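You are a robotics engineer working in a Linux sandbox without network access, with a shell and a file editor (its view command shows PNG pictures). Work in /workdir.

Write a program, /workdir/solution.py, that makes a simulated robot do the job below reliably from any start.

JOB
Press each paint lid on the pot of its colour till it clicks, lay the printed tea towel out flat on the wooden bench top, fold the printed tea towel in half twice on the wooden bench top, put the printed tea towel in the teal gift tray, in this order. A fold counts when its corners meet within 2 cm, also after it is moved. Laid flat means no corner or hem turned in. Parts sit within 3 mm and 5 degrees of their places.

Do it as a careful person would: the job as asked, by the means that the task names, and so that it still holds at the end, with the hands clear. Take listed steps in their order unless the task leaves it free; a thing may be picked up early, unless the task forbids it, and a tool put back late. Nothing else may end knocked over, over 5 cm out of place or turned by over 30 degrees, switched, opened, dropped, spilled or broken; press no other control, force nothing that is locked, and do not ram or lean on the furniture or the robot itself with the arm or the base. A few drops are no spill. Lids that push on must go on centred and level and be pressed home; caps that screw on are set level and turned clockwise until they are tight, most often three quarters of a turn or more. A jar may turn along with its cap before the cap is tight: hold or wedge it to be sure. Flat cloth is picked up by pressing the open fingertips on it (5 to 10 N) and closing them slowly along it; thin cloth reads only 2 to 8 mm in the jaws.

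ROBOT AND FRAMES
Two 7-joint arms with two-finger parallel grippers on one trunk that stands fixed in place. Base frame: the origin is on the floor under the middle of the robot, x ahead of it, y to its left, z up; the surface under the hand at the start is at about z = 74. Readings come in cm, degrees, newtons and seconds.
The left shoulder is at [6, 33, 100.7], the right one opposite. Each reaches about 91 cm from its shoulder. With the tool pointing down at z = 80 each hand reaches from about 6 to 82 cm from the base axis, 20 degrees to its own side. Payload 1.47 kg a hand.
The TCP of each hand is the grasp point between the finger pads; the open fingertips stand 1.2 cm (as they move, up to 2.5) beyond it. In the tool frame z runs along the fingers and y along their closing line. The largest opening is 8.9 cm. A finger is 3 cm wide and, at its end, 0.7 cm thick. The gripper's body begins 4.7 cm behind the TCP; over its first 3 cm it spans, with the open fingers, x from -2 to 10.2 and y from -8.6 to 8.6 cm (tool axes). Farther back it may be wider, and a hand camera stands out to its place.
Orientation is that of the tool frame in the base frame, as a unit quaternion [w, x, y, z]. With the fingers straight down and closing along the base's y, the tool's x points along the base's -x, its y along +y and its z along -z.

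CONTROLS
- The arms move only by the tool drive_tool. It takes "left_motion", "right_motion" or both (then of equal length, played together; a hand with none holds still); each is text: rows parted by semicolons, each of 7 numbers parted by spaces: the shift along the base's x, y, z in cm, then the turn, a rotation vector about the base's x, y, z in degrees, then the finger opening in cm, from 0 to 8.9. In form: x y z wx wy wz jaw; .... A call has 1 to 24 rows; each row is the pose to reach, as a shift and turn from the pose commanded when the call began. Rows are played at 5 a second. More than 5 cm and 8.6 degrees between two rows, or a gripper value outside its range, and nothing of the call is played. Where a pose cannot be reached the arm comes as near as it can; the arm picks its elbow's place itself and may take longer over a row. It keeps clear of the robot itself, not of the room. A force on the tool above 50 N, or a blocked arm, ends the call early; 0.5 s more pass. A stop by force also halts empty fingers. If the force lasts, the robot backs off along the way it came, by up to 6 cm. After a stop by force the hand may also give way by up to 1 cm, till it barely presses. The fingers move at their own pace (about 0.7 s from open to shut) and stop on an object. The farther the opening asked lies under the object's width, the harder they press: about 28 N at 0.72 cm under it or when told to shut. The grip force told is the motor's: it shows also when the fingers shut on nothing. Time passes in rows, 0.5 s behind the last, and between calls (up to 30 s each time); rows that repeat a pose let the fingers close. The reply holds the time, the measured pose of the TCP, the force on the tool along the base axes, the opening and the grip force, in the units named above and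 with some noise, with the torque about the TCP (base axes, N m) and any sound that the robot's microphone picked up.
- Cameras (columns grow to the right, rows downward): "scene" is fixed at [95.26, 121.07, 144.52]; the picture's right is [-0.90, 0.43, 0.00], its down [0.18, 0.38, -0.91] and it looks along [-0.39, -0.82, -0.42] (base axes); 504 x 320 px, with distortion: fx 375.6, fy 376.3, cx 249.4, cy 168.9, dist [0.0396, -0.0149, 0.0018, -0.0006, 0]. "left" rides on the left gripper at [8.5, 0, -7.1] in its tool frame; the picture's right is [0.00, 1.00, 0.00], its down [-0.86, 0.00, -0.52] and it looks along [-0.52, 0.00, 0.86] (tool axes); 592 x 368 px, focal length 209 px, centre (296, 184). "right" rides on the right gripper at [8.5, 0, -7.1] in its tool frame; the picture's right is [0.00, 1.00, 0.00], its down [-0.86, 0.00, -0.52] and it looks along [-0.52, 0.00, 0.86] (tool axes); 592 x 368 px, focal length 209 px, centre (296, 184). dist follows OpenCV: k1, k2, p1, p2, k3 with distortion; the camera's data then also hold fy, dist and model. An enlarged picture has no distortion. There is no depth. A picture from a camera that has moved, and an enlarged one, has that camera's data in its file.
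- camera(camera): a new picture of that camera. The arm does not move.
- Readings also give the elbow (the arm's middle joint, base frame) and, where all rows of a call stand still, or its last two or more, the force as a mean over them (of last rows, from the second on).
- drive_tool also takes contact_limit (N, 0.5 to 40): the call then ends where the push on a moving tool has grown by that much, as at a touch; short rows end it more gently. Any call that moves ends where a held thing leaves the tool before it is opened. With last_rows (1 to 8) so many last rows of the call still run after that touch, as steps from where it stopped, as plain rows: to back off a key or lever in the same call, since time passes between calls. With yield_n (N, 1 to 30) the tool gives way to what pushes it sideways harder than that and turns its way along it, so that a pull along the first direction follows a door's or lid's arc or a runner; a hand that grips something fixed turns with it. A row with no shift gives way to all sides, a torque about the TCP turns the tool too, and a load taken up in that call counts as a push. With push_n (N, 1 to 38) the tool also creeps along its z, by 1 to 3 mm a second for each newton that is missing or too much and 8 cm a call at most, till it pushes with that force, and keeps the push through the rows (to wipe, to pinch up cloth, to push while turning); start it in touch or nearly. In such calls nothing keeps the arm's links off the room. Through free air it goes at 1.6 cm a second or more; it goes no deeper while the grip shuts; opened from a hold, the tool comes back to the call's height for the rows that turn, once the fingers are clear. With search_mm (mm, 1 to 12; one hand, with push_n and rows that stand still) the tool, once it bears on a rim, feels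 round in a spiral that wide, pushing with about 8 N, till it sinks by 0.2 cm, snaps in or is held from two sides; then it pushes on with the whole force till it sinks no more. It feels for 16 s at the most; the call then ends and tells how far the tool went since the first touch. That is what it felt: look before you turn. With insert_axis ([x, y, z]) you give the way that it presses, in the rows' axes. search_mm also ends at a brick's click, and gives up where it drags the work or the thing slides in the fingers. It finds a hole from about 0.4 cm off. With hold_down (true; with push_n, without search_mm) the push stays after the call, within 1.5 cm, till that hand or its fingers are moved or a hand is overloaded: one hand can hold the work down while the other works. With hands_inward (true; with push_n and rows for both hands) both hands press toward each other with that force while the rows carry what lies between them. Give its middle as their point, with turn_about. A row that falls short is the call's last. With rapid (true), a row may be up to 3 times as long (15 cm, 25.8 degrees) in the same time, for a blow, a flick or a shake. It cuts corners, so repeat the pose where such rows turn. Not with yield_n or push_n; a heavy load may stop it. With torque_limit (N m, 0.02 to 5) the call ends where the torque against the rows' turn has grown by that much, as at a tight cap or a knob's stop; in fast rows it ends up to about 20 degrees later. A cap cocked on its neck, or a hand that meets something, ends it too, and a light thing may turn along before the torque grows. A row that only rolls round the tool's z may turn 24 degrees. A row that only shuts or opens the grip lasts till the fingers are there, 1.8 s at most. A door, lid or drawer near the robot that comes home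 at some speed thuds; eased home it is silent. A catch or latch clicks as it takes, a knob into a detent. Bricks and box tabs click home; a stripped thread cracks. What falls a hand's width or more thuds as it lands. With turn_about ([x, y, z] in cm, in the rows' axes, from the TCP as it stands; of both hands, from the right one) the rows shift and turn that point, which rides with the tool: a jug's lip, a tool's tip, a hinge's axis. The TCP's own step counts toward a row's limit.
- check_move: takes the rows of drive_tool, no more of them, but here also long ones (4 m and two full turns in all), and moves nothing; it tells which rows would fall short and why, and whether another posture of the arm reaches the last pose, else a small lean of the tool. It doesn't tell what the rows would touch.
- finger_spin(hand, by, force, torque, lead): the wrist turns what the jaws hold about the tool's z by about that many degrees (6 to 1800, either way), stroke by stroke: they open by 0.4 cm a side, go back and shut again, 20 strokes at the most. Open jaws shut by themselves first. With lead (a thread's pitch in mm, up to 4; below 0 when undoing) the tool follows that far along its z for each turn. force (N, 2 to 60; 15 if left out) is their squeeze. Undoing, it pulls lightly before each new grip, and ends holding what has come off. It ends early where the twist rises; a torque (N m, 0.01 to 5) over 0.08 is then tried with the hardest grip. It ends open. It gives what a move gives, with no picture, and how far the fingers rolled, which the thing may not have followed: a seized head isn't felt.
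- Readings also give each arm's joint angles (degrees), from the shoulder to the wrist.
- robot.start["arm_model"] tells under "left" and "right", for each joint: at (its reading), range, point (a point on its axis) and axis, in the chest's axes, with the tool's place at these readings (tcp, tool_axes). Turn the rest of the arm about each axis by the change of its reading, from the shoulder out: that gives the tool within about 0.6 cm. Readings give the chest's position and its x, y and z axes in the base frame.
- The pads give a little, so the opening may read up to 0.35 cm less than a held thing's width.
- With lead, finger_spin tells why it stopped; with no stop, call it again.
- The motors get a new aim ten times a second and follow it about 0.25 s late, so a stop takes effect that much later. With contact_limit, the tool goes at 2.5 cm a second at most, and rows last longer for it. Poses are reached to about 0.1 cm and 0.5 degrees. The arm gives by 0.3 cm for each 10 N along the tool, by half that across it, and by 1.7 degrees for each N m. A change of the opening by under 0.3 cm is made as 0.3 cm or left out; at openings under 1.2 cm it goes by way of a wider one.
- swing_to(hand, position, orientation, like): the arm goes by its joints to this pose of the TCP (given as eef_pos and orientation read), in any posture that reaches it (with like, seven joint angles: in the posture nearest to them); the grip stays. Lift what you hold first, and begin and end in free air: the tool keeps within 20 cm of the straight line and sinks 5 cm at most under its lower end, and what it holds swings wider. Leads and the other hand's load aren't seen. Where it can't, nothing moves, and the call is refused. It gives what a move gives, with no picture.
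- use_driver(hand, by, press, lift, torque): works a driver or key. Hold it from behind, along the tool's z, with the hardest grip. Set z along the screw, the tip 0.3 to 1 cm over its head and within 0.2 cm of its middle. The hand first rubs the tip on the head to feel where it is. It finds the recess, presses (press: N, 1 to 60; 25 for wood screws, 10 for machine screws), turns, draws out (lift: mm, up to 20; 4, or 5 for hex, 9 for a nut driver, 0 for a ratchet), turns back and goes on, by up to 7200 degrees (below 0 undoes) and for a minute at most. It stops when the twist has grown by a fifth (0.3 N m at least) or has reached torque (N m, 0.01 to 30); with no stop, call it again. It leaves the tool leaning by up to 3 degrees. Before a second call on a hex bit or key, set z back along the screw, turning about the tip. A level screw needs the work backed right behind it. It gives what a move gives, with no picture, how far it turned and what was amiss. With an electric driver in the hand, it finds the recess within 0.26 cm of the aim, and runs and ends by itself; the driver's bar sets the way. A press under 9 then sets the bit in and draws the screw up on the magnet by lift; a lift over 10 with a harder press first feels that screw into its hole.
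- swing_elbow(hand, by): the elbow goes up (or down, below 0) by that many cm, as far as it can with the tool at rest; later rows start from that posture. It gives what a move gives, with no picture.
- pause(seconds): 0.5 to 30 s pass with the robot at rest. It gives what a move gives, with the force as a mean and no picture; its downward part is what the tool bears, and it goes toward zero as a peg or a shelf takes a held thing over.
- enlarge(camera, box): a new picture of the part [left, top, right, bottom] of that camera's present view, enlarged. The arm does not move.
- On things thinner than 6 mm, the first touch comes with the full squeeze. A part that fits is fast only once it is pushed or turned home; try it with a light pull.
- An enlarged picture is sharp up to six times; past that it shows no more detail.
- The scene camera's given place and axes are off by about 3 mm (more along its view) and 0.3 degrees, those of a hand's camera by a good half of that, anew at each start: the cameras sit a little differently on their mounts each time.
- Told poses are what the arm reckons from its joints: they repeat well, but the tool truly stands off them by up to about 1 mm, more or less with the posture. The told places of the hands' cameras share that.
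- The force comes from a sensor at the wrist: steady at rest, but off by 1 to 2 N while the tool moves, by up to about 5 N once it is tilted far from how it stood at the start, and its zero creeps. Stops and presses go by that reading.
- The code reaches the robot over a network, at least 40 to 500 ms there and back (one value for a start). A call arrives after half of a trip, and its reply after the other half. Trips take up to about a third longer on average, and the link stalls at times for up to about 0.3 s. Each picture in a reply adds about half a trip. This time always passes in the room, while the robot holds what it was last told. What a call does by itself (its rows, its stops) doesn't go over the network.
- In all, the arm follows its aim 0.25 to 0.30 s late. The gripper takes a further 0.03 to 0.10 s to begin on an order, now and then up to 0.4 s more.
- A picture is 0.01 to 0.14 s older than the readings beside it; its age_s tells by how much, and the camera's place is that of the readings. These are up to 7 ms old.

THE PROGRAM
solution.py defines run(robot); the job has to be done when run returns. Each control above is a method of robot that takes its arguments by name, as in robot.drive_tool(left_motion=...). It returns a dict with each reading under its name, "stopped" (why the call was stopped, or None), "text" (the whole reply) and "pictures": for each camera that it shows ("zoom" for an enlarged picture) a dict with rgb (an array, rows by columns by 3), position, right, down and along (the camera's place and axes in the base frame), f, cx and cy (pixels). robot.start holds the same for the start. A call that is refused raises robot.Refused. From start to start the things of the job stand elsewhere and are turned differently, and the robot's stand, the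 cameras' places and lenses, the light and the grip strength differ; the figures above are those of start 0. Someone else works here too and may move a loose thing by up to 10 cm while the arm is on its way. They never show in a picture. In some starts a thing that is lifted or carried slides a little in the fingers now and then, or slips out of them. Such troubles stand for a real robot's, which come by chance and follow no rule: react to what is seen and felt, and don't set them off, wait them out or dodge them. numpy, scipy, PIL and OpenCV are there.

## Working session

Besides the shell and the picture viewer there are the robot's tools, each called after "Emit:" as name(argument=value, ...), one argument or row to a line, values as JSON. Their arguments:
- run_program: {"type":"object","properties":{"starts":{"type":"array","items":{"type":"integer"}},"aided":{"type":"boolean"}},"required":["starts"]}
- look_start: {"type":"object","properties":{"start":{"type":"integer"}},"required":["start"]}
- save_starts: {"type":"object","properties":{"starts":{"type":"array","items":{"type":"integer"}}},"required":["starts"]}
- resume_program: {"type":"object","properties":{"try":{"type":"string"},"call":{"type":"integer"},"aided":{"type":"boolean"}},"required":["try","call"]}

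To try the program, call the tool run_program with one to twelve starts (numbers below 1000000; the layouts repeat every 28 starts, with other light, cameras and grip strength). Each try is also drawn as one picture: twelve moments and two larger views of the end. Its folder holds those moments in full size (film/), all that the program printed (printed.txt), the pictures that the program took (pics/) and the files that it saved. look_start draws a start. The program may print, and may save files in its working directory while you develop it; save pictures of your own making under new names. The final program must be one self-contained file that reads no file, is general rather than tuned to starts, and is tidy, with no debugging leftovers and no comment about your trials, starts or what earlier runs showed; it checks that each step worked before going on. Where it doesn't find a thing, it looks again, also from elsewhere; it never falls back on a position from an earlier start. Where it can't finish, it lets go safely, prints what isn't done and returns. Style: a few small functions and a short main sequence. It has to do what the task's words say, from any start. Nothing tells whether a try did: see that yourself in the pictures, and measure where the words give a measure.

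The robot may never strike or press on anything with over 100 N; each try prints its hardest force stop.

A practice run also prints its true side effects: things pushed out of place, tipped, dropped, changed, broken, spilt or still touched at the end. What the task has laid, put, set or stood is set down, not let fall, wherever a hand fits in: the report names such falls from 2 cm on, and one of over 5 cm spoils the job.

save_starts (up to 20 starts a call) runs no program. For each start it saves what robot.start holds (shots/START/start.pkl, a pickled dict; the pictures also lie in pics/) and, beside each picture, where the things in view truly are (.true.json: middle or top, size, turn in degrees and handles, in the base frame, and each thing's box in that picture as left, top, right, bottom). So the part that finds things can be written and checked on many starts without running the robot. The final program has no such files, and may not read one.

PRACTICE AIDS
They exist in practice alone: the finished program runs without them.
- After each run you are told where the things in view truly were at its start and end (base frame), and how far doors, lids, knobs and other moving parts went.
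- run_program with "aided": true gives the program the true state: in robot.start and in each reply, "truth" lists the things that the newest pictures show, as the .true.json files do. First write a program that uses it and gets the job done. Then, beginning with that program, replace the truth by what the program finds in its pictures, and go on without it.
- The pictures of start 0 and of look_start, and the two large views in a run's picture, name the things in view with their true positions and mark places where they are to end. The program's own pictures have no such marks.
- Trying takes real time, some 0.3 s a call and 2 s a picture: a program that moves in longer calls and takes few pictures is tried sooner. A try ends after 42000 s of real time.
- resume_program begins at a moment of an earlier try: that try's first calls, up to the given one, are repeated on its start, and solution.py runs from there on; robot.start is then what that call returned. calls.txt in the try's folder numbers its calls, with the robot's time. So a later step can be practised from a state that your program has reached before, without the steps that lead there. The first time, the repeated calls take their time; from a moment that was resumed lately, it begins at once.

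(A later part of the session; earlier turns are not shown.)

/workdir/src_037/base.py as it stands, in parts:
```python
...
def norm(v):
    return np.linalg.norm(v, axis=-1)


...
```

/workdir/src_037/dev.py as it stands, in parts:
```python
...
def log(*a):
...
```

```bash
cd /workdir; cat > tmp/s3.py <<'EOF'
import glob,re,sys,numpy as np
np.set_printoptions(precision=0,suppress=True,floatmode='fixed',sign=' ')
rows=[]
for d in sorted(glob.glob('runs/0[23]*_start*')):
    try: L=open(d+'/log.txt').read().split('\n')
    except: continue
    tip=None
    for i,l in enumerate(L):
        if l.startswith('TIP'): tip=l
        if l.startswith('EARS') and tip:
            a=[np.array(eval(t)) for t in re.findall(r'\[[-\d., ]+\]',l)[-2:]]
            t=[np.array(eval(t)) for t in re.findall(r'\[[-\d., ]+\]',tip)[-2:]]
            if len(a[0])!=4: continue
            k=np.argmin(a[0]); opp=(k+2)%4; sh=k^1; lo=3-k
            two=[x for x in L[:i] if ' l n=' in x and ' r n=' in x][-1]
            p=[np.array(eval(t)) for t in re.findall(r'n=\d+ (\[[-\d., ]+\])',two)]
            span=np.linalg.norm(p[0][:2]-p[1][:2])
            rows.append((d[5:8],span,d[14:],a[0][k],t[0][opp],a[0][sh],a[0][lo],a[1][sh])); tip=None
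for r in sorted(rows): print('%s span %2.0f %4s  left off %4.1f right off %4.1f | short ear %2.0f long ear %2.0f | aim off %4.1f'%r, 'OK' if r[-1]<3 else '')
EOF
python tmp/s3.py; diff <(grep -A8 "^def take_ear" src_021/cloth.py) <(grep -A8 "^def take_ear" src/cloth.py); grep -A9 "^def trail" src_021/cloth.py
```

```text
021 span 31   41  left off  2.0 right off  8.3 | short ear 23 long ear 42 | aim off 12.4 
021 span 32   41  left off  0.6 right off  3.5 | short ear 28 long ear 43 | aim off  0.2 OK
021 span 32   63  left off  1.1 right off  7.5 | short ear 14 long ear 33 | aim off  5.0 
021 span 36   74  left off  0.8 right off 12.7 | short ear  6 long ear 39 | aim off  6.2 
021 span 36   55  left off  1.6 right off  6.7 | short ear 24 long ear 26 | aim off  0.2 OK
021 span 36   41  left off 10.1 right off 22.6 | short ear 11 long ear 42 | aim off 14.7 
021 span 36   43  left off  1.0 right off  0.9 | short ear 30 long ear 19 | aim off  0.9 OK
021 span 37   23  left off  1.2 right off  2.2 | short ear  9 long ear 41 | aim off 11.5 
021 span 37   60  left off  1.6 right off 11.4 | short ear 27 long ear 41 | aim off  2.7 OK
021 span 37   52  left off  1.9 right off  3.4 | short ear 28 long ear 34 | aim off  0.3 OK
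021 span 38   52  left off  1.5 right off  4.6 | short ear 26 long ear 25 | aim off  3.7 
021 span 38   76  left off  1.4 right off  3.4 | short ear 30 long ear 41 | aim off  0.4 OK
021 span 38   55  left off  1.1 right off  2.7 | short ear 26 long ear 22 | aim off  9.9 
021 span 38   41  left off  0.6 right off  1.9 | short ear  7 long ear 43 | aim off 24.5 
021 span 39   74  left off  2.2 right off  1.8 | short ear 10 long ear 26 | aim off  8.9 
021 span 39   23  left off  0.2 right off  2.7 | short ear 32 long ear 44 | aim off  0.4 OK
021 span 40   52  left off  4.1 right off  4.4 | short ear 14 long ear 19 | aim off  2.7 OK
021 span 41   30  left off  0.9 right off  2.6 | short ear 31 long ear 39 | aim off  1.8 OK
021 span 42   57  left off  1.1 right off  4.0 | short ear 28 long ear 30 | aim off  0.7 OK
021 span 42   81  left off  1.6 right off  2.2 | short ear 30 long ear 22 | aim off  2.0 OK
021 span 42   63  left off  1.7 right off  3.3 | short ear 25 long ear 22 | aim off  0.4 OK
021 span 43   63  left off  1.7 right off  2.5 | short ear 26 long ear 27 | aim off  0.6 OK
022 span 28   97  left off  1.7 right off  3.0 | short ear 21 long ear 32 | aim off  0.4 OK
022 span 30   97  left off  6.9 right off 17.8 | short ear 22 long ear 30 | aim off  1.7 OK
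022 span 32   97  left off  0.8 right off  4.0 | short ear 26 long ear 40 | aim off  0.3 OK
022 span 33  108  left off  0.7 right off  7.7 | short ear 13 long ear 14 | aim off  1.7 OK
022 span 33   99  left off  0.3 right off  3.4 | short ear 18 long ear 28 | aim off  2.7 OK
022 span 33  109  left off  0.8 right off  8.9 | short ear 12 long ear 10 | aim off 11.9 
022 span 34   99  left off  0.3 right off  3.1 | short ear 17 long ear 23 | aim off  0.6 OK
022 span 35   99  left off  1.3 right off  3.6 | short ear 26 long ear 30 | aim off  0.3 OK
022 span 36  102  left off  1.2 right off  9.4 | short ear 32 long ear 43 | aim off  0.2 OK
022 span 36   88  left off  0.4 right off  3.8 | short ear 25 long ear 42 | aim off  0.2 OK
022 span 37  107  left off  1.6 right off  1.1 | short ear 26 long ear 22 | aim off  0.2 OK
022 span 39  109  left off  1.7 right off  4.8 | short ear 26 long ear 29 | aim off  0.6 OK
022 span 39   88  left off  0.1 right off  3.8 | short ear 10 long ear 44 | aim off 13.1 
022 span 39  104  left off  1.0 right off  1.3 | short ear 32 long ear 21 | aim off  0.1 OK
022 span 40   86  left off  0.7 right off  2.9 | short ear 32 long ear 43 | aim off  1.2 OK
022 span 41   91  left off  2.4 right off  3.9 | short ear 28 long ear 42 | aim off  0.2 OK
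022 span 41  108  left off  1.3 right off  2.1 | short ear 31 long ear 36 | aim off  0.3 OK
022 span 41  108  left off  0.9 right off  1.5 | short ear  9 long ear 42 | aim off 17.1 
022 span 41   99  left off  2.7 right off  2.3 | short ear 28 long ear 42 | aim off  1.6 OK
022 span 41  102  left off  2.0 right off  3.1 | short ear 20 long ear 38 | aim off  0.6 OK
022 span 42  108  left off  1.1 right off  6.9 | short ear 27 long ear 44 | aim off  8.9 
022 span 42  102  left off  1.2 right off  3.3 | short ear 21 long ear 37 | aim off  0.6 OK
022 span 42   97  left off  2.0 right off  2.4 | short ear 30 long ear 41 | aim off  0.2 OK
022 span 42  102  left off  1.9 right off  0.7 | short ear 32 long ear 17 | aim off  0.4 OK
022 span 42   85  left off  1.4 right off  3.4 | short ear 32 long ear 44 | aim off  0.2 OK
022 span 43   86  left off  1.2 right off  4.9 | short ear 26 long ear 44 | aim off  0.5 OK
022 span 44  111  left off  1.3 right off  2.1 | short ear 25 long ear 43 | aim off  0.3 OK
025 span 30  125  left off  1.1 right off  3.4 | short ear 30 long ear 28 | aim off  0.5 OK
025 span 34  136  left off  0.6 right off 10.8 | short ear 27 long ear 23 | aim off  0.4 OK
025 span 35  125  left off  1.1 right off  4.0 | short ear  8 long ear 20 | aim off 12.9 
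025 span 36  136  left off  4.4 right off  6.5 | short ear 10 long ear 31 | aim off  6.0 
025 span 37  141  left off  1.8 right off  8.8 | short ear 30 long ear 15 | aim off  0.3 OK
025 span 37  160  left off  1.4 right off  4.1 | short ear 29 long ear 37 | aim off  0.4 OK
025 span 37  113  left off  1.6 right off  0.3 | short ear 28 long ear 23 | aim off  1.0 OK
025 span 39  144  left off  3.4 right off  1.9 | short ear 16 long ear 38 | aim off  4.1 
025 span 39  139  left off  0.6 right off  3.4 | short ear 11 long ear 24 | aim off 10.4 
025 span 39  139  left off  1.0 right off  3.7 | short ear 26 long ear 41 | aim off  0.5 OK
025 span 40  116  left off  1.5 right off  4.3 | short ear 30 long ear 44 | aim off  0.4 OK
025 span 40  136  left off  1.7 right off  2.4 | short ear 26 long ear 18 | aim off  0.3 OK
025 span 40  165  left off  1.2 right off 13.9 | short ear 26 long ear 39 | aim off  0.4 OK
025 span 41  132  left off  0.5 right off  1.2 | short ear 22 long ear 39 | aim off  0.7 OK
025 span 41  119  left off  0.4 right off  3.0 | short ear 30 long ear 41 | aim off  0.4 OK
025 span 41  165  left off  1.8 right off  0.4 | short ear 26 long ear 42 | aim off  1.2 OK
025 span 42  116  left off  0.2 right off  2.0 | short ear 17 long ear 43 | aim off 20.5 
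025 span 42  139  left off  0.6 right off  0.8 | short ear 28 long ear 45 | aim off  0.6 OK
025 span 42  113  left off  1.2 right off  1.7 | short ear 27 long ear 45 | aim off  0.8 OK
025 span 43  119  left off  0.7 right off  1.8 | short ear 27 long ear 42 | aim off  0.8 OK
025 span 44  144  left off  2.3 right off  1.9 | short ear 32 long ear 42 | aim off  0.5 OK
029 span 31  181  left off  2.2 right off  1.9 | short ear 28 long ear 17 | aim off  2.4 OK
029 span 34  188  left off  1.7 right off  7.3 | short ear 30 long ear 16 | aim off  1.2 OK
029 span 35  221  left off  2.8 right off  3.2 | short ear 30 long ear 36 | aim off  0.6 OK
029 span 36  193  left off  3.6 right off  0.5 | short ear 18 long ear 44 | aim off  4.1 
029 span 37  169  left off  0.5 right off 22.5 | short ear 28 long ear 37 | aim off  0.8 OK
029 span 38  221  left off  1.6 right off  0.7 | short ear  6 long ear 42 | aim off 32.1 
029 span 38  172  left off  1.3 right off 10.2 | short ear 24 long ear 43 | aim off  0.5 OK
029 span 39  197  left off  1.3 right off  1.8 | short ear 30 long ear 33 | aim off  0.4 OK
029 span 40  169  left off  1.8 right off  5.3 | short ear 26 long ear 31 | aim off  4.3 
029 span 40  200  left off  1.4 right off  0.8 | short ear 27 long ear 20 | aim off  0.3 OK
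029 span 40  169  left off  1.0 right off  3.7 | short ear 13 long ear 40 | aim off  8.2 
029 span 41  172  left off  0.7 right off  1.4 | short ear 16 long ear 43 | aim off 10.1 
029 span 41  197  left off  0.8 right off  1.6 | short ear 25 long ear 33 | aim off  0.2 OK
029 span 42  195  left off  0.7 right off  8.3 | short ear 31 long ear 42 | aim off  0.4 OK
029 span 42  221  left off  0.7 right off  2.6 | short ear 26 long ear 38 | aim off  0.3 OK
029 span 43  172  left off  1.4 right off  2.5 | short ear 10 long ear 26 | aim off  7.1 
029 span 44  216  left off  1.6 right off  0.6 | short ear 26 long ear 32 | aim off  0.4 OK
029 span 44  175  left off  1.4 right off  1.9 | short ear 32 long ear 24 | aim off  0.8 OK
029 span 44  197  left off  2.3 right off  2.4 | short ear 26 long ear 42 | aim off  0.2 OK
029 span 47  192  left off  1.2 right off  1.5 | short ear 31 long ear 38 | aim off  0.3 OK
030 span 33  276  left off  0.9 right off  2.4 | short ear 25 long ear 24 | aim off  3.6 
030 span 34  237  left off  4.0 right off  2.4 | short ear 21 long ear 39 | aim off  7.2 
030 span 35  276  left off  2.7 right off  1.4 | short ear  4 long ear 37 | aim off 12.9 
030 span 35  279  left off  3.2 right off  6.1 | short ear  7 long ear 11 | aim off 11.8 
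030 span 38  244  left off  3.9 right off  1.5 | short ear 23 long ear 34 | aim off  1.0 OK
030 span 39  251  left off  2.2 right off  0.7 | short ear 32 long ear 39 | aim off  0.4 OK
030 span 39  249  left off  1.6 right off  0.6 | short ear 26 long ear 18 | aim off  0.6 OK
030 span 39  237  left off  2.4 right off  1.3 | short ear 30 long ear 27 | aim off  0.2 OK
030 span 39  228  left off  1.3 right off  2.8 | short ear 31 long ear 36 | aim off  0.3 OK
030 span 40  256  left off  1.6 right off  0.9 | short ear 26 long ear 30 | aim off  0.4 OK
030 span 40  276  left off  0.5 right off  6.6 | short ear  6 long ear 24 | aim off  6.3 
030 span 40  225  left off  0.7 right off  3.2 | short ear 29 long ear 39 | aim off  0.2 OK
030 span 41  244  left off  0.2 right off  2.0 | short ear 30 long ear 41 | aim off  0.6 OK
030 span 41  231  left off  1.9 right off  3.1 | short ear 27 long ear 27 | aim off  2.9 OK
030 span 42  279  left off  1.6 right off  2.7 | short ear 32 long ear 43 | aim off  0.4 OK
030 span 43  272  left off  1.4 right off  0.6 | short ear 26 long ear 29 | aim off  0.4 OK
030 span 43  248  left off  1.2 right off  0.8 | short ear 27 long ear 39 | aim off  0.6 OK
030 span 44  248  left off  1.4 right off  2.8 | short ear 26 long ear 41 | aim off  1.5 OK
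034 span 30  293  left off  3.2 right off  2.8 | short ear 28 long ear 14 | aim off  0.2 OK
034 span 34  309  left off  4.8 right off 22.1 | short ear  6 long ear 37 | aim off  7.0 
034 span 35  300  left off  1.8 right off  9.5 | short ear 26 long ear 26 | aim off  1.0 OK
034 span 35  309  left off  1.2 right off  4.3 | short ear 11 long ear 20 | aim off  9.4 
034 span 36  307  left off  2.5 right off  4.2 | short ear  7 long ear 35 | aim off  5.6 
034 span 37  293  left off  2.3 right off  9.3 | short ear 23 long ear 41 | aim off  2.5 OK
034 span 37  284  left off  1.2 right off  3.3 | short ear 32 long ear 18 | aim off  0.3 OK
034 span 38  305  left off  2.5 right off  4.8 | short ear 30 long ear 15 | aim off  0.6 OK
034 span 39  307  left off  0.4 right off  3.1 | short ear 24 long ear 30 | aim off  1.4 OK
034 span 40  281  left off  1.5 right off  0.7 | short ear 25 long ear 29 | aim off  0.3 OK
034 span 40  309  left off  0.4 right off  4.8 | short ear 30 long ear 41 | aim off  0.9 OK
034 span 41  300  left off  1.9 right off  2.1 | short ear  7 long ear 22 | aim off  7.5 
034 span 42  309  left off  1.2 right off  2.0 | short ear 19 long ear 32 | aim off  7.3 
034 span 43  304  left off  2.3 right off  5.0 | short ear 34 long ear 24 | aim off  0.5 OK
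034 span 44  315  left off  0.6 right off  2.3 | short ear 30 long ear 38 | aim off  0.6 OK
034 span 44  312  left off  3.4 right off  3.6 | short ear 31 long ear 24 | aim off  0.5 OK
037 span 29  333  left off  2.3 right off  4.6 | short ear 18 long ear 18 | aim off 12.3 
037 span 32  333  left off  1.3 right off  2.7 | short ear 22 long ear 20 | aim off 10.8 
037 span 33  361  left off  0.6 right off 23.1 | short ear 22 long ear 34 | aim off  4.4 
037 span 34  332  left off  0.7 right off  4.4 | short ear 24 long ear 30 | aim off  0.5 OK
037 span 35  333  left off  1.4 right off  3.7 | short ear 22 long ear 22 | aim off  7.8 
037 span 35  333  left off  1.5 right off  1.6 | short ear 18 long ear 23 | aim off  3.7 
037 span 36  332  left off  0.8 right off  8.4 | short ear 11 long ear 30 | aim off  6.0 
037 span 36  333  left off  1.5 right off  3.5 | short ear 21 long ear 39 | aim off  0.8 OK
037 span 38  343  left off  1.4 right off  7.1 | short ear 24 long ear 18 | aim off  5.6 
037 span 39  356  left off  2.4 right off  0.5 | short ear 27 long ear 22 | aim off  0.5 OK
037 span 39  328  left off  1.4 right off  4.6 | short ear 26 long ear 14 | aim off  0.2 OK
037 span 40  360  left off  1.6 right off  2.5 | short ear 14 long ear 42 | aim off 17.6 
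037 span 40  349  left off  1.3 right off  3.3 | short ear 31 long ear 37 | aim off  0.4 OK
037 span 40  335  left off  0.5 right off  3.7 | short ear 30 long ear 20 | aim off  1.2 OK
037 span 40  363  left off  0.2 right off  2.0 | short ear 31 long ear 32 | aim off  0.5 OK
037 span 40  360  left off  0.6 right off  1.2 | short ear 32 long ear 27 | aim off  0.3 OK
037 span 42  340  left off  1.0 right off  3.4 | short ear 29 long ear 39 | aim off  0.3 OK
037 span 42  343  left off  1.0 right off  0.7 | short ear 25 long ear 22 | aim off  8.5 
037 span 46  337  left off  0.9 right off  3.7 | short ear 30 long ear 39 | aim off  0.3 OK
def trail(bot, bench, scene, away_from):
    """The right hand drags the towel up over the bench's edge, so that a corner comes last. Returns how far it went."""
    start, end = vec(bench.edge - 5, min(bench.lane + 10, 0)), vec(bench.edge + 57, bench.lane - 13)
    take_anywhere(bot, bench, scene, "right", away_from)
    carry(bot, over("right", bot.pose("right"), 15), over("right", (bench.edge + 13, bench.lane), 50), over("right", start, 58))
    carry(bot, over("right", start, 44), over("right", (start + end) / 2, 20), over("right", end, 8), over("right", end - (17, 9), 17), step=4.2)
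    bot.raise_elbow("right")
    return start, end
```

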